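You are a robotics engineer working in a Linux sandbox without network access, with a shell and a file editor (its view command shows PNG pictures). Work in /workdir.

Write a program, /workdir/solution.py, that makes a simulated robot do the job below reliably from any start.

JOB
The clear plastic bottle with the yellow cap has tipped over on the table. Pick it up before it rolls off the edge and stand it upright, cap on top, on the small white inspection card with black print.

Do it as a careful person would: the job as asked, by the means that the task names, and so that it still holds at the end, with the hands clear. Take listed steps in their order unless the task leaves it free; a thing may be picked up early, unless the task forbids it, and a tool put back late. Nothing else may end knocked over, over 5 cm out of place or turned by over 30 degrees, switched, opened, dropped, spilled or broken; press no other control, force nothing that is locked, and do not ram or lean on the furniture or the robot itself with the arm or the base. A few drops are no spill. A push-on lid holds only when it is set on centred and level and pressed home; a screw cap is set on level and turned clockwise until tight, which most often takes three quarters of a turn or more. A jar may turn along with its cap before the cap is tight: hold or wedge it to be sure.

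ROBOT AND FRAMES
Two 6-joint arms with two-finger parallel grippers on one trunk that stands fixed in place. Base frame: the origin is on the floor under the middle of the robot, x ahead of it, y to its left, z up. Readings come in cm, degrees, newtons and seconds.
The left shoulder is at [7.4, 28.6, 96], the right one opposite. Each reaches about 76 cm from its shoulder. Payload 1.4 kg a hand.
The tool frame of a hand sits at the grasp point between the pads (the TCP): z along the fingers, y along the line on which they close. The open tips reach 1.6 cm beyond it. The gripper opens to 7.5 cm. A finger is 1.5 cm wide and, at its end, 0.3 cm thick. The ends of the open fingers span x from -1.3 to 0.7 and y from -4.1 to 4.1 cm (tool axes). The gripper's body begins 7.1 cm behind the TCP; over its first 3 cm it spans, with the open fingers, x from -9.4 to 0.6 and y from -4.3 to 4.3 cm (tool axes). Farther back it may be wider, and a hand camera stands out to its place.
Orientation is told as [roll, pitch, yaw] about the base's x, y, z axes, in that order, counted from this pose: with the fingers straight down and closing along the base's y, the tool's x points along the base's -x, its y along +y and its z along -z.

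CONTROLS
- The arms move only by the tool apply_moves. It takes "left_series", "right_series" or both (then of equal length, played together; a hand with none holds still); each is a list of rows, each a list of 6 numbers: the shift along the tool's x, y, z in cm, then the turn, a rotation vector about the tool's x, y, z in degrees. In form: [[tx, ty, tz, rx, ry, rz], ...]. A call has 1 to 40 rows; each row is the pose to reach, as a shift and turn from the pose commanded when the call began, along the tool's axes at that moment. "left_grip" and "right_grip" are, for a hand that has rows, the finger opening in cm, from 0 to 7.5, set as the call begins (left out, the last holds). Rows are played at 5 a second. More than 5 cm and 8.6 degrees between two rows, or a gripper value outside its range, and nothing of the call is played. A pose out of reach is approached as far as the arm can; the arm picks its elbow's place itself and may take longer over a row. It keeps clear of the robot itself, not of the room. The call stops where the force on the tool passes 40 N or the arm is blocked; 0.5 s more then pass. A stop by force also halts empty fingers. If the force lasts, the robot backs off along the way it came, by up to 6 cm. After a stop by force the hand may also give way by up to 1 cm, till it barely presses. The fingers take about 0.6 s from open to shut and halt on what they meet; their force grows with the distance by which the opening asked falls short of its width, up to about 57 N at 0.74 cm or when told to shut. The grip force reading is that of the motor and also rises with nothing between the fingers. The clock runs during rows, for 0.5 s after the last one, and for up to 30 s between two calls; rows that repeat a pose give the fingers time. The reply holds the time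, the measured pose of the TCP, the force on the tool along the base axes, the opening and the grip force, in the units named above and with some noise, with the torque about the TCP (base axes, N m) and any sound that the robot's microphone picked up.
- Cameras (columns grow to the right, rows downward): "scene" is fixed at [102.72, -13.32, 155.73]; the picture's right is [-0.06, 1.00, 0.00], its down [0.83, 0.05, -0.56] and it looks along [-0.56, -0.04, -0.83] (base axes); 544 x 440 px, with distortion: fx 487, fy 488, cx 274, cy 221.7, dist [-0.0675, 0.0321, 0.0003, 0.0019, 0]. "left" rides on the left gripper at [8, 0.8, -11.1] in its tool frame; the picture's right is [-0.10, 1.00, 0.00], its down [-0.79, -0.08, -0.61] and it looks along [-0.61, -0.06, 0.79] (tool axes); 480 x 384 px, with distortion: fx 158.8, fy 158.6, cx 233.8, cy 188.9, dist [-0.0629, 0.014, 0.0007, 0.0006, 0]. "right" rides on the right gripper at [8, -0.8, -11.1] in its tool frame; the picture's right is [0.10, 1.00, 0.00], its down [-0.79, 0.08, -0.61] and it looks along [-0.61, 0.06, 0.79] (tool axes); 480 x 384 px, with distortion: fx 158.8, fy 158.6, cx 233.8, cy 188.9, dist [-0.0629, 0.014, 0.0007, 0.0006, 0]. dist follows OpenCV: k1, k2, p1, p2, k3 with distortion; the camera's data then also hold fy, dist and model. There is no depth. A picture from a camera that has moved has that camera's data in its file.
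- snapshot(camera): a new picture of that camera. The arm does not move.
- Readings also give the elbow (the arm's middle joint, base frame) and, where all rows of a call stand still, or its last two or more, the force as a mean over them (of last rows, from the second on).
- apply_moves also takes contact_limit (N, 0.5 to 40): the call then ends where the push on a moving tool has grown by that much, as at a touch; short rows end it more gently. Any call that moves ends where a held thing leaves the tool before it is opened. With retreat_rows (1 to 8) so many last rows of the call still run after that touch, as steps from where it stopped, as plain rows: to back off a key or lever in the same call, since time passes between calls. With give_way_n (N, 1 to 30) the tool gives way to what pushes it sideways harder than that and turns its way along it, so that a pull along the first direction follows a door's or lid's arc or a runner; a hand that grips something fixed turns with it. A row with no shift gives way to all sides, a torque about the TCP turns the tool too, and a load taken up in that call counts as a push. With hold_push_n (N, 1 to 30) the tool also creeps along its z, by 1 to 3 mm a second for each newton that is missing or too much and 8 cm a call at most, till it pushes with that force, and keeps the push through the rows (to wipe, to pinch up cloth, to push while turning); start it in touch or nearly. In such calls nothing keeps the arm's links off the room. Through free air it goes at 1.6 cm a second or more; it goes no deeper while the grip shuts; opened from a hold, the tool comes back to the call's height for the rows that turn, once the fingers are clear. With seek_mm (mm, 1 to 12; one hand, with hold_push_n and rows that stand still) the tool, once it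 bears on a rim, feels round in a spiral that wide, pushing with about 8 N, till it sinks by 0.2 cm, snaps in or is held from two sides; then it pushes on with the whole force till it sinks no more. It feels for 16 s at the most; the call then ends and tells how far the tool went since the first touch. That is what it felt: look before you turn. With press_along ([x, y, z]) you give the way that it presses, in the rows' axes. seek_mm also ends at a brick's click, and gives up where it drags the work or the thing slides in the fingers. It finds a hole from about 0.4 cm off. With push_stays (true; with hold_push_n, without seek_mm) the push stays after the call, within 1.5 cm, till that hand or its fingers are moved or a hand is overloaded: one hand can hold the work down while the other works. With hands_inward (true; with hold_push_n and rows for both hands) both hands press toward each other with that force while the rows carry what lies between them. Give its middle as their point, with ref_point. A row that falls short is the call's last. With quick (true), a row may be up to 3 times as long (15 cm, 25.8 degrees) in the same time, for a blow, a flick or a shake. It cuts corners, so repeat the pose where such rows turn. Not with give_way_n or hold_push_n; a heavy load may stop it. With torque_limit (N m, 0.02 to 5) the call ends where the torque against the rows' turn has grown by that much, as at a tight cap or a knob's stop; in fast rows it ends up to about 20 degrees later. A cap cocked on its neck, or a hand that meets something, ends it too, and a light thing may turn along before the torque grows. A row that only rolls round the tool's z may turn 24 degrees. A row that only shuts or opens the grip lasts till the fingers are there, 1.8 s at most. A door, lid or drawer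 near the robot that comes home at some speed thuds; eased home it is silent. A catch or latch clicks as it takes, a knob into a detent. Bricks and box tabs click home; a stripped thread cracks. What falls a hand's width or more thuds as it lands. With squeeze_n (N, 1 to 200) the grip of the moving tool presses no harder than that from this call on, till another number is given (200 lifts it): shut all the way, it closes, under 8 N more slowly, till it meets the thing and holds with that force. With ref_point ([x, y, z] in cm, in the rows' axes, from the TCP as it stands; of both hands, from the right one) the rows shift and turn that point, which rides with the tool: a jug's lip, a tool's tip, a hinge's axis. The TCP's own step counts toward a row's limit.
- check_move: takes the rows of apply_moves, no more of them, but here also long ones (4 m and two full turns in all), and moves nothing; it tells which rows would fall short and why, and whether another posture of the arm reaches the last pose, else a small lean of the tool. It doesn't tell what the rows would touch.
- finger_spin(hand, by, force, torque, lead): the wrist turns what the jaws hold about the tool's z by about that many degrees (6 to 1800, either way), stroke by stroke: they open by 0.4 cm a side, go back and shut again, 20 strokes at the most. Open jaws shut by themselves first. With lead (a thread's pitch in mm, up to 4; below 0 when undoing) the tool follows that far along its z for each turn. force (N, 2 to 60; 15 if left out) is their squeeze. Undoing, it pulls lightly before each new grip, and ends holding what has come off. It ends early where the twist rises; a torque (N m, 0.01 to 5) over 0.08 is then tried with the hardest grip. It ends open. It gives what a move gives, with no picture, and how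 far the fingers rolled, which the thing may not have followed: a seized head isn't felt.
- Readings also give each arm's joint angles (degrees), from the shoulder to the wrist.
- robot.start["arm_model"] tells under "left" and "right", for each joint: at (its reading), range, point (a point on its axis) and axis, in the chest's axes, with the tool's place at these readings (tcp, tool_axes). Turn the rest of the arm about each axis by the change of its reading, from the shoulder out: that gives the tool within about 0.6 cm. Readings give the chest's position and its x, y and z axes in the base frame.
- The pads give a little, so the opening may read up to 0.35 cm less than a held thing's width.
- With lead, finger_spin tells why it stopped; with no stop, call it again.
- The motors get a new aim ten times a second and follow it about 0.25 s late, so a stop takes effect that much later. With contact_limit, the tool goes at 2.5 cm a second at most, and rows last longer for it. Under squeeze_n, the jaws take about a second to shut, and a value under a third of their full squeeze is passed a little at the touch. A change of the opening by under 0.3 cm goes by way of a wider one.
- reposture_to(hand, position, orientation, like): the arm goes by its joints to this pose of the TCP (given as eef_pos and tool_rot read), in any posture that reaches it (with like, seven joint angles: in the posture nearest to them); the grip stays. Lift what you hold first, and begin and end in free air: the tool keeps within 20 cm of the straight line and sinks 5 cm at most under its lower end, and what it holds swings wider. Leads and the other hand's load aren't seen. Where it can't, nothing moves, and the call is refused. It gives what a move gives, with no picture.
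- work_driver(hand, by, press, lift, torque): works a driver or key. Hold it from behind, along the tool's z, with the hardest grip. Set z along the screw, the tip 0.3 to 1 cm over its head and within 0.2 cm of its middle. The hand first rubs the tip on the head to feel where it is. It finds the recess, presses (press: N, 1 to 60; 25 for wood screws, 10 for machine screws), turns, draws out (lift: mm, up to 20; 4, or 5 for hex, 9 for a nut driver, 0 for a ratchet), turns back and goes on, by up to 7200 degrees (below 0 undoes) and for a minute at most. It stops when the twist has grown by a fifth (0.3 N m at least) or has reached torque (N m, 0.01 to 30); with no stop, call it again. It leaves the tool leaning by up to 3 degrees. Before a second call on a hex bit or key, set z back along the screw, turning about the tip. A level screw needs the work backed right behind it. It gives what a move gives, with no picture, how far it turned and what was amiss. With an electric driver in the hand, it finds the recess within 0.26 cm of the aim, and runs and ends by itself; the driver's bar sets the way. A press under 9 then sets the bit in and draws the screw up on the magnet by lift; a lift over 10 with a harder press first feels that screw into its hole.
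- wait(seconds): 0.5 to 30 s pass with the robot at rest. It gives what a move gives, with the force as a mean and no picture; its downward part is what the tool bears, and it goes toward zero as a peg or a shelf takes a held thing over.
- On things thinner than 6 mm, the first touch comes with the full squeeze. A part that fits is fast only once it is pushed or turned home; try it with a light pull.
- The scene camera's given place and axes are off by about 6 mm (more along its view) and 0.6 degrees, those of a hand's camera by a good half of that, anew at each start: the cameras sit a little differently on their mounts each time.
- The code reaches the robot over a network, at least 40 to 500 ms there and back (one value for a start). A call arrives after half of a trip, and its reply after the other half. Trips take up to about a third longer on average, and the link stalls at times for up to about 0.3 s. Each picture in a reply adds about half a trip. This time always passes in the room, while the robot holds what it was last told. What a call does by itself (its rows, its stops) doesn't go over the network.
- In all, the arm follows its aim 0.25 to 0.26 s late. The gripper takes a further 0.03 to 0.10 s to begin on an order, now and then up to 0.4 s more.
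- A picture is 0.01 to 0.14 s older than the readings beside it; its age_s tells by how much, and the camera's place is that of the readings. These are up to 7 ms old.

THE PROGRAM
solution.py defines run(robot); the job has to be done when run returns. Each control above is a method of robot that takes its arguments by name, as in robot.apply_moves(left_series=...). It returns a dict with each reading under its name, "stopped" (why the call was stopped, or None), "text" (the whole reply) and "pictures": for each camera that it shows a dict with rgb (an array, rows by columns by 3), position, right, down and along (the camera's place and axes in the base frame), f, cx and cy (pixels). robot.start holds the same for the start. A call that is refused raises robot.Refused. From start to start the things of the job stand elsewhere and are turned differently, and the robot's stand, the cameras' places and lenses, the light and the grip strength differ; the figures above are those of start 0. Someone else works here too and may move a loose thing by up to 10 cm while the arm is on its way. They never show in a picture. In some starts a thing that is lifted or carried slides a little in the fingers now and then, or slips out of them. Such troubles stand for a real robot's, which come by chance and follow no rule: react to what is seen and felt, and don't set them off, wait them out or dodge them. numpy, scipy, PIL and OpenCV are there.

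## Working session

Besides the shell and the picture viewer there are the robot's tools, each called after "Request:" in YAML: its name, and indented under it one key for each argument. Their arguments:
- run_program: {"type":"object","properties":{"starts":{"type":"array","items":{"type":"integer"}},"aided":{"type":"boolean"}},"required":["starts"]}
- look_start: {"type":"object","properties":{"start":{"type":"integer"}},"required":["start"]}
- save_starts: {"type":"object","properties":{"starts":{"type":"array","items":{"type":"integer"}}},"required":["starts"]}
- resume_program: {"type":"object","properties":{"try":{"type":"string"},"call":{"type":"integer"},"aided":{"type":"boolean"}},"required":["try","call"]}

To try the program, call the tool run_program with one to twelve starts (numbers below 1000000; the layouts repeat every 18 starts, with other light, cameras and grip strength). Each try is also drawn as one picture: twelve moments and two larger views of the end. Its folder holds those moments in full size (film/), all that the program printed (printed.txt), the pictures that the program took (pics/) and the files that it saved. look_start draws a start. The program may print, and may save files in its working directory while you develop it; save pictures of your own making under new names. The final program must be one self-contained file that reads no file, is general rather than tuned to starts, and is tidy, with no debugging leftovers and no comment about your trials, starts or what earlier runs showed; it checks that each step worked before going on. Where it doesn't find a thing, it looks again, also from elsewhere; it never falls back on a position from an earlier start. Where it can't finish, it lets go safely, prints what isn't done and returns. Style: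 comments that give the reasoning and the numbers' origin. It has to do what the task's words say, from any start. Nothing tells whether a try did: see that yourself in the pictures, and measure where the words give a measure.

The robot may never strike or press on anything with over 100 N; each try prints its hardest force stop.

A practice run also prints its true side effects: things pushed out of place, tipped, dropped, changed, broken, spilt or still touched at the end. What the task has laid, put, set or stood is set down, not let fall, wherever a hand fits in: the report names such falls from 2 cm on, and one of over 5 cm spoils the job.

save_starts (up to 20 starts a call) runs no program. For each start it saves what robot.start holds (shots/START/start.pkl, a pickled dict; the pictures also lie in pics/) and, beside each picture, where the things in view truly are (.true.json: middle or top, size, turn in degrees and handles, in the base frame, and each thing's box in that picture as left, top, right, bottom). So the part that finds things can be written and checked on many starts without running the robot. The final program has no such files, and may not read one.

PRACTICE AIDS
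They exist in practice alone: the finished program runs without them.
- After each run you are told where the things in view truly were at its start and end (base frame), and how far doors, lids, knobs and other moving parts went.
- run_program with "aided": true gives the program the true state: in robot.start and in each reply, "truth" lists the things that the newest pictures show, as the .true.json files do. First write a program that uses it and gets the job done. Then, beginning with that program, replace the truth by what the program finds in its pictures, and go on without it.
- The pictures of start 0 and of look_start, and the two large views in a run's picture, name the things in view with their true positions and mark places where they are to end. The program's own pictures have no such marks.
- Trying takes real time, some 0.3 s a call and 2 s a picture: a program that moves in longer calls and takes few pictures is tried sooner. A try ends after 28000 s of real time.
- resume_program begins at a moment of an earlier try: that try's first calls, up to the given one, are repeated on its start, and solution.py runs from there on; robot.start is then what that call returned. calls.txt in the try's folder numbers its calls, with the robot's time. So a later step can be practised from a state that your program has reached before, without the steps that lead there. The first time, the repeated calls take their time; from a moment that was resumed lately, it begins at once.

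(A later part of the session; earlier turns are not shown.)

```bash
cd /workdir && cat dev/p1_geom.py dev/p2_arm.py
```

```text
"""Stand the tipped-over bottle upright on the inspection card.

1. The fixed camera finds the bottle, the card and the table's edge by their outlines.
2. A hand grips the bottle near its foot, guided by its own camera.
3. A bottle that points away from the robot cannot be stood up from that grip,
   because the hand would end under the table top. So the other hand takes it
   over, from the side of the cap.
4. That hand sees bottle and card in one picture, lowers the bottle until the
   table bears it, lets go, draws back and looks whether it stands.

The arms' readings are off by centimetres, so every close approach goes by the
camera of the hand that makes it. Each step checks its result; after a setback
(a slip, a thing that was moved) the next step is chosen from what is seen and felt.
Lengths are in cm and angles in degrees, in the base frame unless told otherwise.
"""
import copy

import cv2
import numpy as np
from scipy import ndimage, optimize
from scipy.spatial.distance import cdist
from scipy.spatial.transform import Rotation

# ---------------------------------------------------------------------------
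# Sizes (cm) and small geometry helpers
# ---------------------------------------------------------------------------
TABLE_Z = 76.0                      # measured height of the table top
STRIP = 25.0                        # depth of its free front strip; papers and boxes lie behind
CARD_Z = TABLE_Z + 0.2              # the card is 2 mm thick
CARD_SIZE = np.array([12.7, 7.6])   # a 5 x 3 inch card
RADIUS, SHOULDER = 2.9, 9.7         # the bottle is straight from its foot up to its shoulder,
NECK_RADIUS, NECK = 1.45, 15.4      # tapers from there to its neck,
CAP_RADIUS, LENGTH = 1.65, 17.9     # and is yellow from the neck to its top
FLAT, BEVEL = 2.2, 26.0             # radius of the flat of its foot; tilt (degrees) at which it rests on the rim
BALANCE = 6.5                       # height of its centre of mass
UP = np.array([0.0, 0.0, 1.0])
FINGERS_DOWN = np.diag([-1.0, 1.0, -1.0])   # the tool's axes at roll = pitch = yaw = 0
OPEN = 7.5


def unit(v):
    v = np.asarray(v, float)
    return v / np.maximum(np.linalg.norm(v, axis=-1, keepdims=True), 1e-9)


def dot(a, b):
    return np.sum(a * b, axis=-1)


def across(v, axis):
    """The part of v that is square to the unit vector axis."""
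    return v - dot(v, axis)[..., None] * axis


def turn(rotvec):
    """Rotation matrices of rotation vectors in degrees."""
    return Rotation.from_rotvec(rotvec, degrees=True).as_matrix()


def turn_of(matrix):
    return Rotation.from_matrix(matrix).as_rotvec(degrees=True)


def angle(a, b):
    return np.degrees(np.arccos(np.clip(dot(unit(a), unit(b)), -1, 1)))


def swing(a, b):
    """The shortest rotation that takes direction a to direction b."""
    return turn(unit(np.cross(a, b)) * angle(a, b)[..., None])


def heading(yaw):
    yaw = np.radians(yaw)
    return np.stack([np.cos(yaw), np.sin(yaw), 0 * yaw], axis=-1)


def pose(axes, place):
    """4 x 4 poses from axes (as columns) and places; both may be batches."""
    axes, place = np.asarray(axes, float), np.asarray(place, float)
    out = np.zeros(np.broadcast_shapes(axes.shape[:-2], place.shape[:-1]) + (4, 4))
    out[..., :3, :3], out[..., :3, 3], out[..., 3, 3] = axes, place, 1
    return out


def shifted(frame, by):
    return pose(frame[..., :3, :3], frame[..., :3, 3] + by)


def backed(tool, by):
    """The tool's pose drawn back along its fingers."""
    return shifted(tool, -by * tool[..., :3, 2])


def carry(frame, points):
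    """Points (n x 3) given in a frame, or in each of a batch of frames."""
    return points @ np.swapaxes(frame[..., :3, :3], -1, -2) + frame[..., None, :3, 3]


def line(first, last, step=2.0, step_turn=6.0):
    """Poses on the straight way from first (left out) to last."""
    shift = last[:3, 3] - first[:3, 3]
    spin = turn_of(last[:3, :3] @ first[:3, :3].T)
    count = int(max(np.linalg.norm(shift) / step, np.linalg.norm(spin) / step_turn)) + 1
    part = np.arange(1, count + 1)[:, None] / count
    return pose(turn(part * spin) @ first[:3, :3], first[:3, 3] + part * shift)


class Bottle:
    """The middle of a bottle's foot and the direction from there to its cap; may be a batch."""

    def __init__(self, foot, axis):
        self.foot, self.axis = np.broadcast_arrays(np.asarray(foot, float), unit(axis))

    def __getitem__(self, index):
        return Bottle(self.foot[index], self.axis[index])

    def at(self, height):
        return self.foot + np.asarray(height)[..., None] * self.axis

    def moved(self, frame):
        axes = frame[..., :3, :3]
        return Bottle(dot(axes, self.foot[..., None, :]) + frame[..., :3, 3], dot(axes, self.axis[..., None, :]))

    def lowest(self):
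        """Height of the lowest point: it is on the rim of the foot, the shoulder or the cap."""
        level = np.hypot(self.axis[..., 0], self.axis[..., 1])
        rims = (0.0, RADIUS), (SHOULDER, RADIUS), (LENGTH, CAP_RADIUS)
        return np.min([self.at(height)[..., 2] - radius * level for height, radius in rims], axis=0)

    def grip(self, height, slant, side):
        """The tool's pose that grips `height` above the foot.

        `slant` is the angle between the fingers and the way to the cap, `side`
        the direction from the axis to the hand. The hand's camera is then on
        the side of the foot; a slant below 0 rolls it to the side of the cap.
        """
        side = unit(across(side, self.axis))
        slant = np.radians(slant)[..., None]
        z = np.cos(slant) * self.axis - np.abs(np.sin(slant)) * side
        x = -np.sin(slant) * self.axis - np.sign(slant) * np.cos(slant) * side
        return pose(np.stack([x, np.cross(z, x), z], axis=-1), self.at(height))


def is_upright(bottle):
    return bottle.axis[2] > 0.7


def on_table(bottle, may_lean=True):
    """The bottle as it must rest on the table, without a camera's errors in height and tilt."""
    if not is_upright(bottle):
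        return Bottle([*bottle.foot[:2], TABLE_Z + RADIUS], across(bottle.axis, UP))
    if may_lean and angle(bottle.axis, UP) > BEVEL / 2:
        return Bottle([*bottle.foot[:2], TABLE_Z + FLAT * np.sin(np.radians(BEVEL))], bottle.axis)
    return Bottle([*bottle.foot[:2], TABLE_Z], UP)


# ---------------------------------------------------------------------------
# Reach and room of an arm
# ---------------------------------------------------------------------------
class Linkage:
    """Closed-form inverse kinematics, with all lengths from robot.start["arm_model"].

    A swivel carries a plane in which shoulder, elbow and wrist bend. The last
    two axes (a sideways bend and the roll) cross in that plane, at the `hub`.
    """

    def __init__(self, start, side):
        model = start["arm_model"][side]
        chest = pose(np.transpose(start["chest axes"]), start["chest position"])
        real = np.any(model["axis"], axis=1)
        axes = unit(np.array(model["axis"])[real] @ chest[:3, :3].T)
        points = carry(chest, np.array(model["point"])[real])
        tool = chest @ pose(turn(turn_of(np.transpose(model["tool_axes"]))), model["tcp"])
        self.low, self.high = np.array(model["range"])[real].T
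        self.swivel, shoulder, elbow, wrist = points[:4]
        hub = points[5] + axes[5] * dot(points[4] - points[5], axes[5])
        self.hub = carry(np.linalg.inv(tool), hub[None])
        ahead = np.cross(axes[1], UP)
        self.shoulder = dot(shoulder - self.swivel, ahead), (shoulder - self.swivel)[2]
        self.upper, self.fore, self.link = np.linalg.norm(np.diff([shoulder, elbow, wrist, hub], axis=0), axis=1)
        # The sense of each joint's reading, against the angles as solve() counts them.
        self.sense = np.sign([axes[0, 2], 1, 1, 1,
                              dot(axes[4], np.cross(hub - wrist, axes[1])), dot(axes[5], tool[:3, 2])])
        self.zero = np.zeros(6)
        self.rest = np.array(model["at"])[real], axes, points, tool
        self.zero = self.rest[0] - self.solve(tool)[0]

    def tool_at(self, joints):
        """Tool poses for rows of joint angles."""
        at, axes, points, tool = self.rest
        for i in reversed(range(6)):
            spin = turn((joints[..., i, None] - at[i]) * axes[i])
            tool = pose(spin, points[i] - spin @ points[i]) @ tool
        return tool

    def solve(self, tool):
        """Joint angles, and the places of elbow, wrist and hub, for tool poses."""
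        hub = carry(tool, self.hub)[..., 0, :]
        ahead = unit(across(hub - self.swivel, UP))
        normal = np.cross(UP, ahead)
        x, y, z = (tool[..., :3, i] for i in range(3))
        link = unit(across(z, normal))
        wrist = hub - self.link * link
        shoulder = self.swivel + self.shoulder[0] * ahead + self.shoulder[1] * UP
        span = wrist - shoulder
        length = np.linalg.norm(span, axis=-1)
        a, b = self.upper, self.fore
        bend = np.arccos(np.clip((length ** 2 - a * a - b * b) / (2 * a * b), -1, 1))
        lean = np.arctan2(dot(span, ahead), span[..., 2]) - np.arctan2(b * np.sin(bend), a + b * np.cos(bend))
        elbow = shoulder + a * (np.sin(lean)[..., None] * ahead + np.cos(lean)[..., None] * UP)
        pin = np.cross(normal, link)
        angles = np.stack([np.arctan2(ahead[..., 1], ahead[..., 0]), lean, bend,
                           np.arctan2(dot(link, ahead), link[..., 2]) - lean - bend,
                           np.arcsin(np.clip(dot(z, normal), -1, 1)),
                           np.arctan2(-dot(pin, y), dot(pin, x))], axis=-1)
        middle = (self.low + self.high) / 2
        joints = (np.degrees(angles) * self.sense + self.zero - middle + 180) % 360 - 180 + middle
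        return joints, elbow, wrist, hub

    def spare(self, tool):
        """The reach (cm) that is left. Its last 3 mm do not count: there the elbow swings 12 degrees for them."""
        bend = np.radians(self.solve(tool)[0][..., 2] - self.zero[2])
        a, b = self.upper, self.fore
        return a + b - np.sqrt(a * a + b * b + 2 * a * b * np.cos(bend)) - 0.3

    def slack(self, tool):
        """Degrees to the nearest joint limit, with 1 cm of spare reach counted as 8; below 0 is out of reach."""
        joints = self.solve(tool)[0]
        return np.minimum(np.minimum(joints - self.low, self.high - joints).min(axis=-1), 8 * self.spare(tool))

    def balls(self, tool, gap):
        """Centres and radii of balls that fill the hand and the forearm."""
        hand = hand_balls(gap)
        _, elbow, wrist, hub = self.solve(tool)
        motor = unit(np.cross(hub - wrist, np.cross(UP, hub - self.swivel)))
        arm = [elbow + k * (wrist - elbow) for k in np.linspace(0, 1, 6)] + [hub + 5.5 * motor, wrist + 4 * motor]
        centres = np.concatenate([carry(tool, hand[:, :3]), np.stack(arm, axis=-2)], axis=-2)
        return centres, np.r_[hand[:, 3], np.full(len(arm), 4.0)]


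def hand_balls(gap):
    """Rows of x, y, z, radius in the tool's frame, from the gripper's data sheet and its pictures."""
    # A finger is a wedge that widens from its tip to the slide; y counts outward from the pad.
    finger = [(0.4, 0.15, 1.3, 0.3), (-1.0, 0.15, 1.3, 0.3), (-0.1, 0.4, -0.2, 0.5), (-1.8, 0.4, -0.2, 0.5),
              (-0.7, 0.8, -2.0, 0.8), (-3.0, 0.8, -2.0, 0.8), (-1.5, 1.3, -4.0, 1.2), (-4.5, 1.3, -4.0, 1.2),
              (-0.8, 2.2, -6.3, 1.5), (-4.4, 2.2, -6.3, 1.6), (-8.0, 2.2, -6.3, 1.5)]
    balls = [(x, sign * (gap / 2 + y), z, r) for x, y, z, r in finger for sign in (-1, 1)]
    balls += [(x, y, -8.6, 1.8) for x in (-1.0, -4.4, -7.8) for y in (-2.8, 0.0, 2.8)]     # slide
    balls += [(-4.4, 0.0, z, 3.3) for z in (-11.5, -14.5, -17.5)]                            # motors
    balls += [(1.0, 0.0, -13.0, 1.2), (4.5, 0.0, -12.5, 1.2), (8.6, 0.0, -11.9, 2.0)]        # camera on its stalk
    return np.array(balls)


def stands_on(bottle, card):
    """Upright, with the flat of its foot on the card, to within the 0.4 cm that a picture may err by."""
    foot = carry(np.linalg.inv(card), bottle.foot[None])[0]
    return bool(angle(bottle.axis, card[:3, 2]) < BEVEL / 2 and np.all(abs(foot[:2]) < CARD_SIZE / 2 - FLAT + 0.4))


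# ---------------------------------------------------------------------------
# Moving an arm
# ---------------------------------------------------------------------------
# The soft joints trail their command by their friction, against the way they
# last went, and hang lower with the bottle in the hand (degrees, measured per joint).
FRICTION = np.array([0.18, 0.9, 0.5, 0.47, 0.32, 0.26])
SAG_EMPTY = np.array([0.0, 0.05, 0.15, 0.0, 0.0, 0.0])
SAG_LOADED = np.array([0.0, 0.7, 0.45, 1.45, 0.0, 0.0])
HEADROOM = 3.0          # over the table: a pen's thickness and what the arm may stray
# Rows to a call; few with a load, so that a slide is felt before the bottle's foot is dragged far.
ROWS_EMPTY, ROWS_LOADED = 40, 6


class Setback(Exception):
    """A step did not work; the job is taken up again from a fresh look."""


class Arm:
    """One arm: its readings, what it was last told, and what it holds."""

    def __init__(self, robot, side, readings):
        self.robot, self.side, self.readings = robot, side, readings
        self.outward = 1.0 if side == "left" else -1.0
        self.linkage = Linkage(robot.start, side)
        self.camera = View(robot.start["pictures"][side]).within(self.tool)     # to tell what it will see
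        self.aim = self.tool        # rows count from the commanded pose, so it is kept track of
        self.adrift = False         # whether that track has been lost, and is only estimated
        self.load = None            # the held bottle, in the tool's frame
        self.load_gap = OPEN        # the fingers' gap round it, as last noted
        self.sunk = 0.0             # how much lower than its readings the hand was last found to be
        self.mount_votes = 0.0      # for each of MOUNT_SHIFTS, summed over the pictures so far

    @property
    def tool(self):
        spin = Rotation.from_euler("xyz", self.readings[self.side + "_tool_rot"], degrees=True)
        return pose(spin.as_matrix() @ FINGERS_DOWN, self.readings[self.side + "_eef_pos"])

    @property
    def gap(self):
        return self.readings[self.side + "_finger_gap"]

    def holds(self):
        """Fingers that press while they are still over 2 cm apart have the bottle between them."""
        return 2.0 < self.gap < OPEN - 0.5 and self.readings[self.side + "_grasp_force"] > 10

    def held(self):
        return self.load.moved(self.tool)

    def grip_height(self):
        return -dot(self.load.foot, self.load.axis)

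    def take_as_held(self, bottle):
        """Note where the bottle is in the hand; the flat pads keep its axis midway between them."""
        seen = bottle.moved(np.linalg.inv(self.tool))
        self.load = Bottle(seen.foot * [1, 0, 1], seen.axis * [1, 0, 1])

    def balls(self):
        return self.linkage.balls(self.tool, self.gap)

    def send(self, aims, grip=None):
        """Play commanded poses; raises Setback if the call is stopped or the load slips."""
        rows = ROWS_EMPTY if self.load is None else ROWS_LOADED
        for part in np.array_split(aims, np.ceil(len(aims) / rows)):
            steps = np.linalg.inv(self.aim) @ part
            options = {self.side + "_series": np.c_[steps[:, :3, 3], turn_of(steps[:, :3, :3])].tolist()}
            if grip is not None:
                options[self.side + "_grip"] = grip
            reply = self.robot.apply_moves(**options)
            self.readings.update(reply)
            self.aim, trouble = part[-1], reply["stopped"]
            if trouble:                             # a stop makes the measured pose the command
                self.aim, self.adrift = self.tool, False
            elif "out of reach" in reply["text"]:   # a row that falls short leaves the command somewhere near it
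                self.aim, self.adrift = self.linkage.tool_at(self.linkage.solve(self.tool)[0] - self.sag()), True
                trouble = "the %s arm fell short" % self.side
            if self.load is not None:
                self.feel_load()
            if trouble:
                raise Setback(trouble)

    def feel_load(self):
        if not self.holds():
            self.load = None
            raise Setback("the bottle slipped out of the %s hand" % self.side)
        # The gap is steady to 0.1 cm unless the bottle slides; on its taper, 0.6 cm mean a slide of over 1 cm.
        height = self.grip_height()
        if height > BALANCE and self.load_gap - self.gap > (0.12 if height < SHOULDER else 0.6):
            self.load_gap = self.gap
            if self.gap < 2 * RADIUS - 0.55:    # the pads give 0.3 cm and touch the taper 0.7 cm below the grasp point
                higher = 0.7 + np.interp((self.gap + 0.3) / 2, [NECK_RADIUS, RADIUS], [NECK, SHOULDER])
                self.load = Bottle(self.load.at(height - higher), self.load.axis)
            raise Setback("the bottle has slid in the %s hand" % self.side)

    def sag(self):
        return SAG_EMPTY if self.load is None else SAG_LOADED

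    def follow(self, path, resting=False, grip=None):
        """Go along poses, leading each joint by what it would trail; a `resting` load weighs on the table instead."""
        joints = self.linkage.solve(np.concatenate([self.tool[None], path]))[0]
        sag = SAG_EMPTY if resting else self.sag()
        told = self.linkage.solve(self.aim)[0]
        lead = np.clip((told - joints[0] + sag) / FRICTION, -1, 1)
        # Degrees a row for shoulder and elbow: near full reach they would whip round, and the arm would sway.
        pace = 7.0 if self.load is None else 2.5
        aims = [self.aim]
        for before, now in zip(joints, joints[1:]):
            # The lead changes sides over 0.3 degrees of travel, so that idle joints do not chatter.
            lead = np.clip(lead + (now - before) / 0.15, -1, 1)
            last, told = told, now + lead * FRICTION - sag
            for aim in self.linkage.tool_at(np.linspace(last, told, int(abs(told - last)[1:3].max() / pace) + 2)[1:]):
                aims.extend(line(aims[-1], aim, 4.5, 8.0))
        self.send(np.array(aims[1:]), grip)

    def fly(self, path):
        """Go through free air; where the hand comes to rest then shows a command that was lost track of."""
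        self.follow(path)
        if self.adrift:
            self.aim = self.tool @ np.linalg.inv(path[-1]) @ self.aim

    def move(self, goal, step=1.0, within=0.5):
        """Go straight to a pose, and correct what the readings say is left over."""
        for _ in range(3):
            self.fly(line(self.tool, goal, step, 3.0 * step))
            if self.off(goal) < within:
                return
            step = 0.5
        if self.off(goal) > within + 1.0:
            raise Setback("the %s hand did not get where it was sent" % self.side)

    def off(self, goal):
        return np.linalg.norm(goal[:3, 3] - self.tool[:3, 3])

    def headroom(self, tools, load=None):
        """Height over the table of the lowest part of the arm and its load."""
        centres, radii = self.linkage.balls(tools, OPEN)
        lowest = (centres[..., 2] - radii).min(axis=-1)
        if load is not None:
            lowest = np.minimum(lowest, load.moved(tools).lowest())
        return lowest - TABLE_Z - max(self.sunk, 0)

    def way(self, first, last, load=None, step=3.0):
        """The straight way, raised wherever it would come near the table and drawn in where it is too far."""
        path = np.concatenate([first[None], line(first, last, step, 2.5 * step)])
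        path = shifted(path, np.maximum(HEADROOM - self.headroom(path, load), 0)[:, None] * UP)
        for _ in range(12):
            far = self.linkage.spare(path) < 0
            path = shifted(path, 0.5 * far[:, None] * unit(across(self.linkage.swivel - path[:, :3, 3], UP)))
        return np.concatenate([line(first, path[0], 1.0), path[1:], line(path[-1], last, 1.0)])

    def travel(self, goal, within=1.0):
        self.fly(self.way(self.tool, goal))
        if self.off(goal) > within:
            self.move(goal, within=within)

    def shut(self, bottle):
        """Grip the bottle and tell whether it is there. It is stiff and smooth, so it gets the full squeeze."""
        self.send(np.array([self.aim] * 4), grip=0.0)
        if self.holds():
            self.take_as_held(bottle)
            self.load_gap = self.gap
        return self.load is not None

    def open(self):
        self.load = None
        self.follow(np.array([self.tool] * 2), grip=OPEN)
```

```bash
cd /workdir && cat dev/p3_vision.py; cat dev/ev10.py; ls runs | tail -30; cat runs/026_start17322/printed.txt
```

```text
# ---------------------------------------------------------------------------
# Finding the bottle, the card and the table's edge in a picture
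# ---------------------------------------------------------------------------
SEARCH_X, SEARCH_Y = (42, 90), (-56, 56)    # all of the table that an arm can reach
TILE = 8                                    # over so many cm an outline keeps its shape in the picture
# Steps, in log colour, that surely mark an outline: about half of what the things show.
BODY_STEP, CAP_STEP, CARD_STEP = 0.07, 0.35, 0.55
CARD_SHARE = 0.8    # of the card's outline that has to be found: three sides out of four will not do
# A hand's camera sits up to a centimetre from its given place, as much as the fingers have to spare
# round the bottle. It is located by their edges, here of the open right hand in the tool's frame
# (traced in its pictures; the left hand is the mirror image), among these shifts (right, down, along).
FINGER_EDGES = (((0.36, -4.09, 1.77), (1.06, -4.36, -2.04), (0.39, -6.23, -4.95), (0.47, -6.15, -6.53)),
                ((-0.31, -3.74, 1.87), (-4.07, -3.85, -3.09)), ((0.49, -2.6, -6.32), (0.41, -0.56, -6.3)),
                ((-0.54, -0.07, -6.9), (-0.27, 2.12, -7.03)), ((0.21, 3.15, -0.51), (-7.22, 4.7, -3.07)),
                ((-0.02, 4.42, 2.49), (1.45, 3.88, -2.28), (-0.05, 6.82, -4.82)),
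                ((0.61, 6.3, -6.23), (-4.33, 6.49, -6.06)))
MOUNT_SHIFTS = np.mgrid[-1:1.01:0.1, -1:1.01:0.1, -2:2.01:0.2].reshape(3, -1).T


class View:
    """A picture with its camera model, and the arms that may hide things in it."""

    def __init__(self, picture, centres=np.zeros((0, 3)), radii=np.zeros(0)):
        self.picture, self.centres, self.radii = picture, centres, radii
        self.place = np.asarray(picture["position"], float)
        self.axes = np.array([picture["right"], picture["down"], picture["along"]], float)
        self.rgb = np.asarray(picture["rgb"], np.float32)
        # Logarithms make steps independent of exposure and colour cast; the 12 calms the grain in the dark.
        self.log = np.log(cv2.GaussianBlur(self.rgb, (0, 0), 0.8) + 12)
        self.tint = self.log[..., 1] - self.log[..., 2]   # the amber plastic takes away some blue, the cap most of it
        self.light = self.log.min(axis=-1)                # only white things are bright in all three colours

    def project(self, points):
        picture = self.picture
        local = (points - self.place) @ self.axes.T
        depth = np.maximum(local[..., 2], 0.1)
        x, y = np.clip(local[..., 0] / depth, -3, 3), np.clip(local[..., 1] / depth, -3, 3)
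        k1, k2, p1, p2, k3 = picture.get("dist", np.zeros(5))
        r = np.minimum(x * x + y * y, 4.5)      # the polynomial holds only out to the picture's corners
        radial = 1 + r * (k1 + r * (k2 + r * k3))
        u = x * radial + 2 * p1 * x * y + p2 * (r + 2 * x * x)
        v = y * radial + 2 * p2 * x * y + p1 * (r + 2 * y * y)
        return np.stack([picture["f"] * u + picture["cx"], picture.get("fy", picture["f"]) * v + picture["cy"]], -1)

    def scale(self, points):
        """Pixels per cm at these points."""
        return self.picture["f"] / np.maximum((points - self.place) @ self.axes[2], 4.0)

    def frames(self, pixels):
        return np.all((pixels > 3) & (pixels < np.array(self.tint.shape[::-1]) - 4), axis=-1)

    def shows(self, points):
        """Which points lie in the picture with no arm in front of them."""
        rays = points - self.place
        along = unit(rays) @ (self.centres - self.place).T
        beside = np.sum((self.centres - self.place) ** 2, axis=-1) - along ** 2
        hidden = (beside < (self.radii + 0.3) ** 2) & (along > 2) & (along < np.linalg.norm(rays, axis=-1)[..., None])
        return self.frames(self.project(points)) & ~hidden.any(axis=-1)

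    def within(self, frame):
        """The same camera, told in another frame."""
        view = copy.copy(self)
        view.place, view.axes = (self.place - frame[:3, 3]) @ frame[:3, :3], self.axes @ frame[:3, :3]
        return view

    def behind(self, bottle, margin=0.0):
        """The same view, in which the bottle hides things too: it bends what is seen through it."""
        view = copy.copy(self)
        view.centres = np.r_[self.centres, bottle.at(np.array([2.0, 4, 6, 8, 10, 13, 16]))]
        view.radii = np.r_[self.radii, margin + np.r_[[RADIUS] * 5, 2.2, 1.8]]
        return view

    @staticmethod
    def sample(layer, pixels):
        flat = np.ascontiguousarray(pixels, np.float32).reshape(len(pixels), -1, 2)
        values = cv2.remap(layer, flat, None, cv2.INTER_LINEAR, borderMode=cv2.BORDER_REPLICATE)
        return values.reshape(pixels.shape[:-1] + layer.shape[2:])


def mount_votes(view, tool, outward):
    """How well the open fingers' edges match the picture for each of MOUNT_SHIFTS."""
    lines = [np.array(corners) * [1, -outward, 1] for corners in FINGER_EDGES]
    starts, ends = (carry(tool, np.concatenate([corners[part] for corners in lines])) for part in np.s_[:-1, 1:])
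    sides = np.repeat(ends - starts, 8, axis=0)
    points = np.repeat(starts, 8, axis=0) + np.tile(np.linspace(0.06, 0.94, 8), len(starts))[:, None] * sides
    u, v = unit(view.project(points + 0.01 * sides) - view.project(points)).T
    # Directions go by their doubled angle, so it is all one whether the finger or the background is darker.
    gx, gy = (cv2.Sobel(view.log, cv2.CV_32F, *order) / 4 for order in ((1, 0), (0, 1)))
    strength = (dot(gx, gx) + dot(gy, gy) + 0.15 ** 2) ** 0.85
    grain = np.dstack([(dot(gx, gx) - dot(gy, gy)) / strength, 2 * dot(gx, gy) / strength])
    pixels = view.project(points - (MOUNT_SHIFTS @ view.axes)[:, None])
    return dot(view.sample(grain, pixels), np.c_[v * v - u * u, -2 * u * v]).mean(axis=1)


def convex_outline(view, cloud, count):
    """Evenly spaced points on the outline of a convex solid, their outward normals, and the outline's pixels."""
    pixels = view.project(cloud).astype(np.float32)
    ring = cv2.convexHull(pixels, returnPoints=False)[:, 0]
    ring = np.r_[ring, ring[0]]
    run = np.r_[0, np.cumsum(np.linalg.norm(np.diff(pixels[ring], axis=0), axis=1))]
    marks = np.linspace(0, run[-1], 4 * count, endpoint=False)
    points = np.stack([np.interp(marks, run, cloud[ring, i]) for i in range(3)], axis=-1)
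    along = unit(view.project(points[2::4]) - view.project(points[::4]))
    return points[1::4], along[:, ::-1] * [1, -1], pixels[ring]


def bottle_outline(view, bottle):
    """Points, normals and expected steps round the body and the cap."""
    first = unit(across(view.place - bottle.foot, bottle.axis))
    circle = heading(np.arange(0, 360, 12))[:, :2] @ [first, np.cross(bottle.axis, first)]
    body = [(0, FLAT), (0.3, RADIUS - 0.2), (1, RADIUS), (SHOULDER, RADIUS), (NECK, NECK_RADIUS)]
    cap = [(NECK, CAP_RADIUS), (LENGTH, CAP_RADIUS)]
    solids = [convex_outline(view, np.concatenate([bottle.at(h) + r * circle for h, r in rims]), count)
              for rims, count in ((body, 60), (cap, 20))]
    parts = []
    for (points, normals, _), other, step in zip(solids, solids[::-1], (BODY_STEP, CAP_STEP)):
        free = np.array([cv2.pointPolygonTest(other[2], tuple(p), True) < -1.5 for p in view.project(points)])
        parts.append((points[free], normals[free], np.full(free.sum(), step)))
    return [np.concatenate(column) for column in zip(*parts)]


def card_outline(view, card):
    corners = carry(card, np.c_[CARD_SIZE / 2 * [[1, 1], [-1, 1], [-1, -1], [1, -1], [1, 1]], np.zeros(5)])
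    sides = np.repeat(np.diff(corners, axis=0), 16, axis=0)
    points = np.repeat(corners[:4], 16, axis=0) + np.tile(np.linspace(0.08, 0.92, 16), 4)[:, None] * sides
    along = unit(view.project(points + 0.01 * sides) - view.project(points))
    return points, along[:, ::-1] * [-1, 1], np.full(len(points), CARD_STEP)


def outline(view, thing):
    """The layer in which a thing (a Bottle, or the card's pose) stands out, and its outline."""
    if isinstance(thing, Bottle):
        return (view.tint, *bottle_outline(view, thing))
    return (view.light, *card_outline(view, thing))


def displaced(thing, frame):
    return thing.moved(frame) if isinstance(thing, Bottle) else frame @ thing


def match(view, thing, changes, blur, unseen=0.0):
    """How well the outline matches, to within `blur` cm, after each change of pose.

    A point counts 1 at best, and `unseen` where it is out of sight.
    """
    layer, points, normals, steps = outline(view, thing)
    if len(points) < 20:
        return np.zeros(len(changes))
    moved = carry(changes, points)
    pixels = view.project(moved)
    reach = normals * (1.5 + blur * view.scale(points))[:, None]
    step = view.sample(layer, pixels - reach) - view.sample(layer, pixels + reach)
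    # Hidden points average 0 by themselves, so the slow test for them is needed only to count them otherwise.
    shown = view.shows(moved) if unseen else view.frames(pixels)
    return np.mean(np.where(shown, np.tanh(step / steps), unseen), axis=1)


def edges_near(view, thing, reach):
    """Outline points in sight, their normals, the pixels of the edges near them, and which edges are real."""
    layer, points, normals, steps = outline(view, thing)
    shown = view.shows(points)
    offsets = np.arange(-reach - 4, reach + 4.1, 0.5)
    pixels = view.project(points)[:, None] + offsets[:, None] * normals[:, None]
    # The mean over 3 px inside less that over 3 px outside; of several edges the nearer is preferred.
    step = ndimage.correlate1d(view.sample(layer, pixels), np.r_[[1] * 6, 0, 0, 0, [-1] * 6] / 6, axis=1)
    merit = np.sqrt(np.maximum(step, 0)) * np.maximum(1 - 0.5 * (offsets / reach) ** 2, 0) * (abs(offsets) <= reach)
    best = merit.argmax(axis=1)
    real = step[np.arange(len(best)), best] > 0.6 * steps
    # Blur shifts a step in log colour toward its dark side; the plain colours give its true place.
    slope = np.sum(np.gradient(view.sample(view.rgb, pixels), axis=1) ** 2, axis=-1) + 1e-6
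    weight = slope * np.exp(-0.5 * ((offsets - offsets[best, None]) / 2.0) ** 4)
    found = view.project(points) + (weight @ offsets / weight.sum(axis=1))[:, None] * normals
    return points[shown], normals[shown], found[shown], real[shown]


def fit(view, guess, pivot, spread):
    """Fit a thing's outline to the picture; gives the thing and the share of its outline that was found.

    `spread` tells how far the guess may be off: three shifts (cm) along and
    three turns (degrees) about the axes of the frame `pivot`.
    """
    back = np.linalg.inv(pivot)

    def change(x):
        x = x * spread
        return pivot @ pose(turn(x[..., 3:]), x[..., :3]) @ back

    def misses(x):
        return dot(view.project(carry(change(x), points)) - found, normals)

    def residuals(x):
        # Neighbouring points err together, hence the low weight; far misses count less (Cauchy).
        return np.r_[0.8 * misses(x)[real] / np.hypot(1, misses(x)[real] / (0.35 * reach)), x]

    tries = np.r_[np.zeros((1, 6)), np.random.default_rng(0).normal(size=(1500, 6))]
    # Much of the card is often out of sight; that must not pull it toward poses that would show more of it.
    unseen = 0.0 if isinstance(guess, Bottle) else 0.7
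    x = tries[np.argmax(match(view, guess, change(tries), 0.35, unseen) - 0.008 * dot(tries, tries))]
    for reach in (10, 6, 4, 3):
        points, normals, found, real = edges_near(view, displaced(guess, change(x)), reach)
        if real.sum() < 10:
            return guess, 0.0
        points = carry(np.linalg.inv(change(x)), points)
        x = optimize.least_squares(residuals, x, max_nfev=15).x
    return displaced(guess, change(x)), np.mean(real & (abs(misses(x)) < 1.5))


def in_sight(view, thing):
    """The share of a thing's outline that is neither hidden nor outside the picture."""
    return view.shows(outline(view, thing)[1]).mean()


def search(view, layer, step, height, shapes):
    """The best matches anywhere on the table; `shapes` are centred on the origin, which goes to `height`."""
    grid = np.mgrid[slice(*SEARCH_X), slice(*SEARCH_Y)].reshape(2, -1).T
    places = np.c_[grid, np.full(len(grid), height)]
    places = places[view.shows(places)]
    if len(places) < 100:
        return []
    values = view.sample(cv2.dilate(layer, np.ones((3, 3))), view.project(places))
    places = places[values > np.percentile(values, 25) + step]
    tiles = places[:, :2] // TILE
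    hits = []
    for tile in np.unique(tiles, axis=0):
        here = places[np.all(tiles == tile, axis=1)]
        middle = here.mean(axis=0)
        changes = pose(np.eye(3), here - middle)
        scores = np.array([match(view, displaced(shape, pose(np.eye(3), middle)), changes, 0.6) for shape in shapes])
        shape, place = np.unravel_index(scores.argmax(), scores.shape)
        hits.append((scores.max(), displaced(shapes[shape], pose(np.eye(3), here[place]))))
    return [thing for score, thing in sorted(hits, key=lambda hit: -hit[0])[:6] if score > 0.3]


def fit_bottle(view, guess, firm, firm_spread, loose_spread, height=LENGTH / 2):
    """Fit the bottle; each spread is (cm, degrees), the firm one toward the direction `firm`."""
    firm = unit(across(firm, guess.axis))
    pivot = pose(np.stack([firm, np.cross(guess.axis, firm), guess.axis], axis=-1), guess.at(height))
    spread = [firm_spread[0], loose_spread[0], loose_spread[0], loose_spread[1], firm_spread[1], 0]
    return fit(view, guess, pivot, np.array(spread))


def cap_shown(view, bottle):
    """The share of the cap's place that is much yellower than the body."""
    cap = bottle.at(LENGTH - 1.2) + np.mgrid[-1:2, -1:2, -1:2].reshape(3, -1).T * 0.9
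    body = view.sample(view.tint, view.project(bottle.at(np.linspace(1, SHOULDER, 9))))
    return np.mean(view.sample(view.tint, view.project(cap)) > np.median(body) + 0.6 * CAP_STEP)


def find_bottle(view, spread):
    """The bottle anywhere on the table, or None. It may lie or stand or, rarely, lean on the rim of its foot."""
    usual = [Bottle(-4.0 * axis, axis) for axis in heading(np.arange(0, 360, 15))] + [Bottle(-RADIUS * UP, UP)]
    leaning = [Bottle(-2.1 * axis, axis) for axis in turn(BEVEL * heading(np.arange(0, 360, 45))) @ UP]
    best, merit = None, 0.75       # the outline laid on the wrong way round reaches about 0.6
    for shapes, doubt in ((usual, 0.0), (leaning, 0.12)):
        for guess in search(view, view.tint, BODY_STEP, TABLE_Z + RADIUS, shapes):
            if is_upright(guess):
                loose = 1.0, spread[1] + angle(guess.axis, UP) / 6
                bottle, share = fit_bottle(view, guess, heading(0.0), loose, loose)
            else:
                bottle, share = fit_bottle(view, guess, UP, spread, (1.5, 7.0))
            score = share * np.sqrt(in_sight(view, bottle)) + 0.25 * cap_shown(view, bottle) - doubt
            if score > merit:
                best, merit = bottle, score
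        if merit > 1.0:
            break
    return best


def find_card(view, spread, last_seen):
    """The card's pose, or None.

    Any white corner makes half a card, so well over half of the outline has to
    be found. Less will do only to confirm that it lies where it was last seen.
    """
    shapes = [pose(turn(yaw * UP), np.zeros(3)) for yaw in range(0, 180, 12)]
    guesses = [(guess, 0.65) for guess in search(view, view.light, CARD_STEP, CARD_Z, shapes)]
    if last_seen is not None:
        guesses.append((last_seen, 0.3))
    for guess, needed in guesses:
        card, share = fit(view, guess, guess, np.array([1.2, 1.2, spread[0], spread[1], spread[1], 6.0]))
        if share > CARD_SHARE and share * in_sight(view, card) > needed:
            return card
    return None


def find_edge(view, on_table):
    """The x of the table's front edge, before a place known to be on the table; None if it is unclear.

    The robot faces the table squarely, so the edge is the first step in colour
    that runs all along y. The median takes out the top's mottling and the things on it.
    """
    xs = np.arange(on_table, on_table - 25, -0.25)
    x, y = np.meshgrid(xs, np.arange(-45, 45.0), indexing="ij")
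    places = np.stack([x, y, np.full(x.shape, TABLE_Z)], axis=-1)
    colour = np.log(view.sample(view.rgb, view.project(places)) + 12)
    shown = view.shows(places)
    both = shown[3:] & shown[:-3]
    steps = np.array([np.abs(np.median(row[seen], axis=0)).max() if seen.sum() > 25 else 0.0
                      for row, seen in zip(colour[3:] - colour[:-3], both)])
    peaks = np.flatnonzero((steps > max(0.08, 0.4 * steps.max())) & (steps == ndimage.maximum_filter1d(steps, 5)))
    return xs[peaks[0]] - 0.375 if len(peaks) else None


def find_clutter(view, edge, bottle, card, height=TABLE_Z):
    """Places on the table's front strip where something shows other than its bare top, the bottle or the card."""
    grid = np.mgrid[edge + 2:edge + STRIP - 2, slice(*SEARCH_Y)].reshape(2, -1).T
    places = np.c_[grid, np.full(len(grid), height)]
    off_card = np.any(abs(carry(np.linalg.inv(card), places)[:, :2]) > CARD_SIZE / 2 + 3, axis=1)
    steep = unit(view.place - places)[:, 2] > 0.4       # a grazing look misplaces things
    places = places[view.behind(bottle, 0.9).shows(places) & off_card & steep]
    if not len(places):
        return places
    colour = view.sample(view.log, view.project(places))
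    return places[(colour - np.median(colour, axis=0)).max(axis=1) > 0.6]    # the mottling stays under 0.4
import pickle,time,os,numpy as np, sol as S
from common import load
np.set_printoptions(precision=1,suppress=True,linewidth=190)
class R: pass
if not os.path.exists('/tmp/sv.pkl'):
    out={}
    for n in range(18):
        r=R(); r.start,t=load(n); j=S.Job(r); b,_=j.survey(); out[n]=(b.foot,b.axis,j.card,j.edge,j.strip.clutter,t['cleaner bottle']['centre'])
    pickle.dump(out,open('/tmp/sv.pkl','wb'))
D=pickle.load(open('/tmp/sv.pkl','rb')); Z=[]
for n in range(18):
    r=R(); r.start,t=load(n); j=S.Job(r); f,a,j.card,j.edge,cl,c=D[n]; b=S.on_table(S.Bottle(f,a))
    pen=b.at(9.)+np.c_[np.full(14,-11.3),np.arange(-6,8.),np.zeros(14)]
    j.strip=S.Strip(j.edge,np.r_[cl,pen])
    cost,arm,grip,ch=S.plan_pick(j.arms,b,j.card,j.edge); T=S.pick_pose(arm,b,*grip); arm.load=b.moved(np.linalg.inv(T)); tk=j.other(arm)
    t0=time.time()
    try: p=S.plan_handover(arm,tk,j.strip,j.card)
    except Exception: p=S.plan_handover(arm,tk,j.strip)
    dt=time.time()-t0
    if p is None: print(n,'none'); continue
    h=arm.load.moved(p[0]); take=h.grip(S.BODY_GRIP,S.STAND_SLANT,p[1]); sp=h.at(np.linspace(2,16,8))
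    dc=np.linalg.norm(np.maximum(abs(S.carry(np.linalg.inv(j.card),sp)[:,:2])-S.CARD_SIZE/2,0),axis=1).min()
    dp=S.cdist(sp[:,:2],pen[:,:2]).min(); Z.append((h.at(6.5)[2],dp,dc,sp[0,0]-j.edge))
    print(str(n).rjust(2),'edge %.0f'%j.edge,np.array(grip),'com',h.at(6.5),'yaw %3.0f rise %2.0f side %2.0f'%(np.degrees(np.arctan2(h.axis[1],h.axis[0])),np.degrees(np.arcsin(h.axis[2])),S.angle(p[1],S.across(S.UP,h.axis))),'pad %3.0f'%np.degrees(np.arcsin(p[0][2,1])),'pen %.1f card %.1f in %.1f'%(dp,dc,sp[0,0]-j.edge),'room g %.1f t %.1f'%(arm.headroom(p[0],arm.load),tk.headroom(take)),'slack %.0f %.0f spare %.1f'%(arm.linkage.slack(p[0]),tk.linkage.slack(take),tk.linkage.spare(take)),tk.linkage.solve(take)[0].round(),'%.2f'%dt)
print(np.mean(Z,0),np.min(Z,0),np.max(Z,0)); print(tk.linkage.low,tk.linkage.high)
024_start146
024_start149
024_start150
024_start151
024_start152
024_start153
025_start216
025_start217
025_start218
025_start219
025_start220
025_start221
025_start222
025_start223
025_start224
025_start225
025_start226
025_start227
026_start17322
026_start228
026_start229
026_start230
026_start231
026_start232
026_start233
026_start263548
026_start5041
026_start512903
026_start874126
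026_start90417
Setback: the bottle slipped out of the right hand.
Setback: stopped in row 3 (right hand): the held thing left the tool; the commanded pose is now the measured one.
Setback: the card is not where it was seen, or not within reach with this grip.
Setback: the bottle has slid in the left hand.
Setback: the card is not where it was seen, or not within reach with this grip.
The bottle stands on the card.
```

Request:
save_starts:
  starts: [17322,224,90417,232]

```text
shots/17322: start.pkl, pics/000_scene.true.json, pics/000_right.true.json, pics/000_left.true.json
shots/224: start.pkl, pics/000_scene.true.json, pics/000_right.true.json, pics/000_left.true.json
shots/90417: start.pkl, pics/000_scene.true.json, pics/000_right.true.json, pics/000_left.true.json
shots/232: start.pkl, pics/000_scene.true.json, pics/000_right.true.json, pics/000_left.true.json
```

```bash
cd /workdir/dev && cat common.py; ls ../shots | tr '\n' ' '; cat ../runs/026_start17322/calls.txt | head -80
```

```text
import pickle, json, numpy as np, cv2
from scipy.spatial.transform import Rotation as Rot
def load(s):
    d=pickle.load(open(f'/workdir/shots/{s}/start.pkl','rb'))
    t={}
    for c in ('left','right','scene'):
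        for x in json.load(open(f'/workdir/shots/{s}/pics/000_{c}.true.json'))['things']: t[x['name']]=x
    return d,t
def proj(p,P):
    P=np.asarray(P,float)
    R=np.array([p['right'],p['down'],p['along']]); q=(P-p['position'])@R.T
    x=q[...,0]/q[...,2]; y=q[...,1]/q[...,2]; k1,k2,p1,p2,k3=p['dist']; r=x*x+y*y
    g=1+k1*r+k2*r*r+k3*r**3
    return np.stack([p['f']*(x*g+2*p1*x*y+p2*(r+2*x*x))+p['cx'],p['fy']*(y*g+p1*(r+2*y*y)+2*p2*x*y)+p['cy']],-1)
def ortho(p,z=76,x0=40,x1=115,y0=-55,y1=55,k=4):
    X,Y=np.meshgrid(np.arange(x1,x0,-1/k),np.arange(y1,y0,-1/k),indexing='ij')
    uv=proj(p,np.stack([X,Y,X*0+z],-1)).astype(np.float32)
    return cv2.remap(p['rgb'],uv[...,0],uv[...,1],cv2.INTER_LINEAR)
import glob
def pics(pat,tags=None,cams=None):
    for f in sorted(glob.glob(f'/workdir/runs/{pat}/log.pkl')):
        L=pickle.load(open(f,'rb'))
        for i,e in enumerate(L):
            for c,p in (e['r'].get('pictures') or {}).items():
                if (tags and e['tag'] not in tags) or (cams and c not in cams): continue
                e['L']=L; e['i']=i; yield f.split('/')[-2],e,c,p
def tile(ims,cols,out='/workdir/pics/a.png'):
    ims=list(ims)
    while len(ims)%cols: ims.append(ims[0]*0)
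    cv2.imwrite(out,np.vstack([np.hstack(ims[i:i+cols]) for i in range(0,len(ims),cols)])[...,::-1])
import os
STARTS=sorted(int(x) for x in os.listdir('/workdir/shots'))
np.set_printoptions(precision=1,suppress=True,linewidth=170)
def mkview(S,start,p,tool=None,gap=None):
    b=[]
    for h in('left','right'):
        T=tool[h] if tool else S.pose(Rot.from_euler('xyz',start[h+'_tool_rot'],degrees=True).as_matrix()@S.FINGERS_DOWN,start[h+'_eef_pos'])
        b.append(S.Linkage(start,h).balls(T,gap[h] if gap else 7.5))
    return S.View(p,*[np.concatenate(x) for x in zip(*b)])
def draw(S,v,things,k=2,size=150,flip=True,text='',centre=None):
    im=cv2.resize(v.picture['rgb'],None,fx=k,fy=k,interpolation=cv2.INTER_CUBIC); c=None
    for t in things:
        if t is None: continue
        P,n,f,real=S.edges_near(v,t,3); uv=v.project(P)
        if c is None: c=v.project(S.outline(v,t)[1]).mean(0)
        for p,r in zip(uv,real): cv2.circle(im,tuple(((p+.5)*k-.5).round().astype(int)),1,(0,255,255) if r else (255,0,255),-1)
    if centre is not None: c=v.project(np.array(centre,float))
    if c is None: c=np.array([240,190])
    c=np.clip(c,0,np.array(v.tint.shape[::-1])-1)
    u,w=(c*k).astype(int); im=cv2.copyMakeBorder(im,size,size,size,size,0)[w:w+2*size,u:u+2*size]
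    im=np.ascontiguousarray(im[::-1,::-1] if flip else im); cv2.putText(im,text,(2,12),0,.42,(0,255,0)); return im
def true_bottle(S,e):
    L=e['L']; c=None; cap=None
    for sg in(1,-1):
        j=e['i']
        while 0<=j<len(L) and (sg<0 or j==e['i'] or L[j]['name']=='snapshot'):
            t=L[j]['truth']
            if 'cleaner bottle' in t and c is None: c=t['cleaner bottle']
            if 'bottle cap' in t and cap is None: cap=t['bottle cap']
            if sg<0 and L[j]['name']!='snapshot': break
            j+=sg
    if c is None: return None,False
    m=np.array(c['centre']); ti=np.radians(c['tilt'])
    u=S.unit(cap['centre']-m) if cap else S.heading(c['yaw']+90.)*np.sin(ti)+S.UP*np.cos(ti)
    return S.Bottle(m-8.8*u,u),bool(cap)
def true_card(S,e):
    for j in list(range(e['i'],-1,-1)):
        t=e['L'][j]['truth'].get('inspection card')
        if t: return S.pose(S.turn(S.UP*t['yaw']),np.array(t['centre'])+[0,0,.1])
0 1 10 11 12 13 14 15 16 17 17322 18 19 2 20 21 22 224 23 232 24 25 26 27 28 29 3 30 31 32 33 34 35 36 37 38 39 4 40 41 42 43 44 45 46 47 48 49 5 50 51 52 53 55 57 6 63 65 7 70 8 88 9 90417 1 4.7 s apply_moves
2 4.8 s snapshot
3 10.2 s apply_moves
4 10.3 s snapshot
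5 12.3 s apply_moves
6 12.3 s snapshot
7 14.5 s apply_moves
8 16.1 s apply_moves
9 17.8 s apply_moves
10 18.8 s apply_moves
11 20.4 s apply_moves
12 23.0 s apply_moves
13 24.1 s apply_moves
14 25.7 s apply_moves
15 29.4 s apply_moves
16 29.5 s snapshot
17 33.3 s apply_moves
18 33.4 s snapshot
19 39.2 s apply_moves
20 39.3 s snapshot
21 41.3 s apply_moves
22 41.4 s snapshot
23 43.6 s apply_moves
24 45.2 s apply_moves
25 46.7 s apply_moves
26 48.9 s apply_moves
27 50.7 s apply_moves
28 52.4 s apply_moves
29 54.0 s apply_moves
30 55.6 s apply_moves
31 57.2 s apply_moves
32 60.2 s apply_moves
33 60.2 s snapshot
34 62.0 s apply_moves
35 63.0 s apply_moves
36 63.1 s snapshot
37 65.1 s apply_moves
38 66.1 s apply_moves
39 67.6 s apply_moves
40 68.6 s apply_moves
41 70.2 s apply_moves
42 73.8 s apply_moves
43 75.7 s apply_moves
44 77.4 s apply_moves
45 79.3 s apply_moves
46 81.1 s apply_moves
47 82.9 s apply_moves
48 82.9 s snapshot
49 85.1 s apply_moves
50 86.9 s apply_moves
51 88.3 s apply_moves
52 89.3 s apply_moves
53 90.2 s apply_moves
54 90.3 s snapshot
55 91.0 s snapshot
56 92.0 s snapshot
57 94.2 s apply_moves
58 96.0 s apply_moves
59 97.8 s apply_moves
60 97.9 s snapshot
61 100.0 s apply_moves
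62 101.6 s apply_moves
63 101.7 s snapshot
64 103.8 s apply_moves
65 105.4 s apply_moves
66 106.9 s apply_moves
67 107.0 s snapshot
68 109.2 s apply_moves
69 110.8 s apply_moves
70 112.5 s apply_moves
71 113.7 s apply_moves
72 114.6 s apply_moves
73 114.7 s snapshot
74 115.4 s snapshot
75 116.4 s snapshot
76 118.9 s apply_moves
77 120.7 s apply_moves
78 122.5 s apply_moves
79 124.2 s apply_moves
80 126.0 s apply_moves
```

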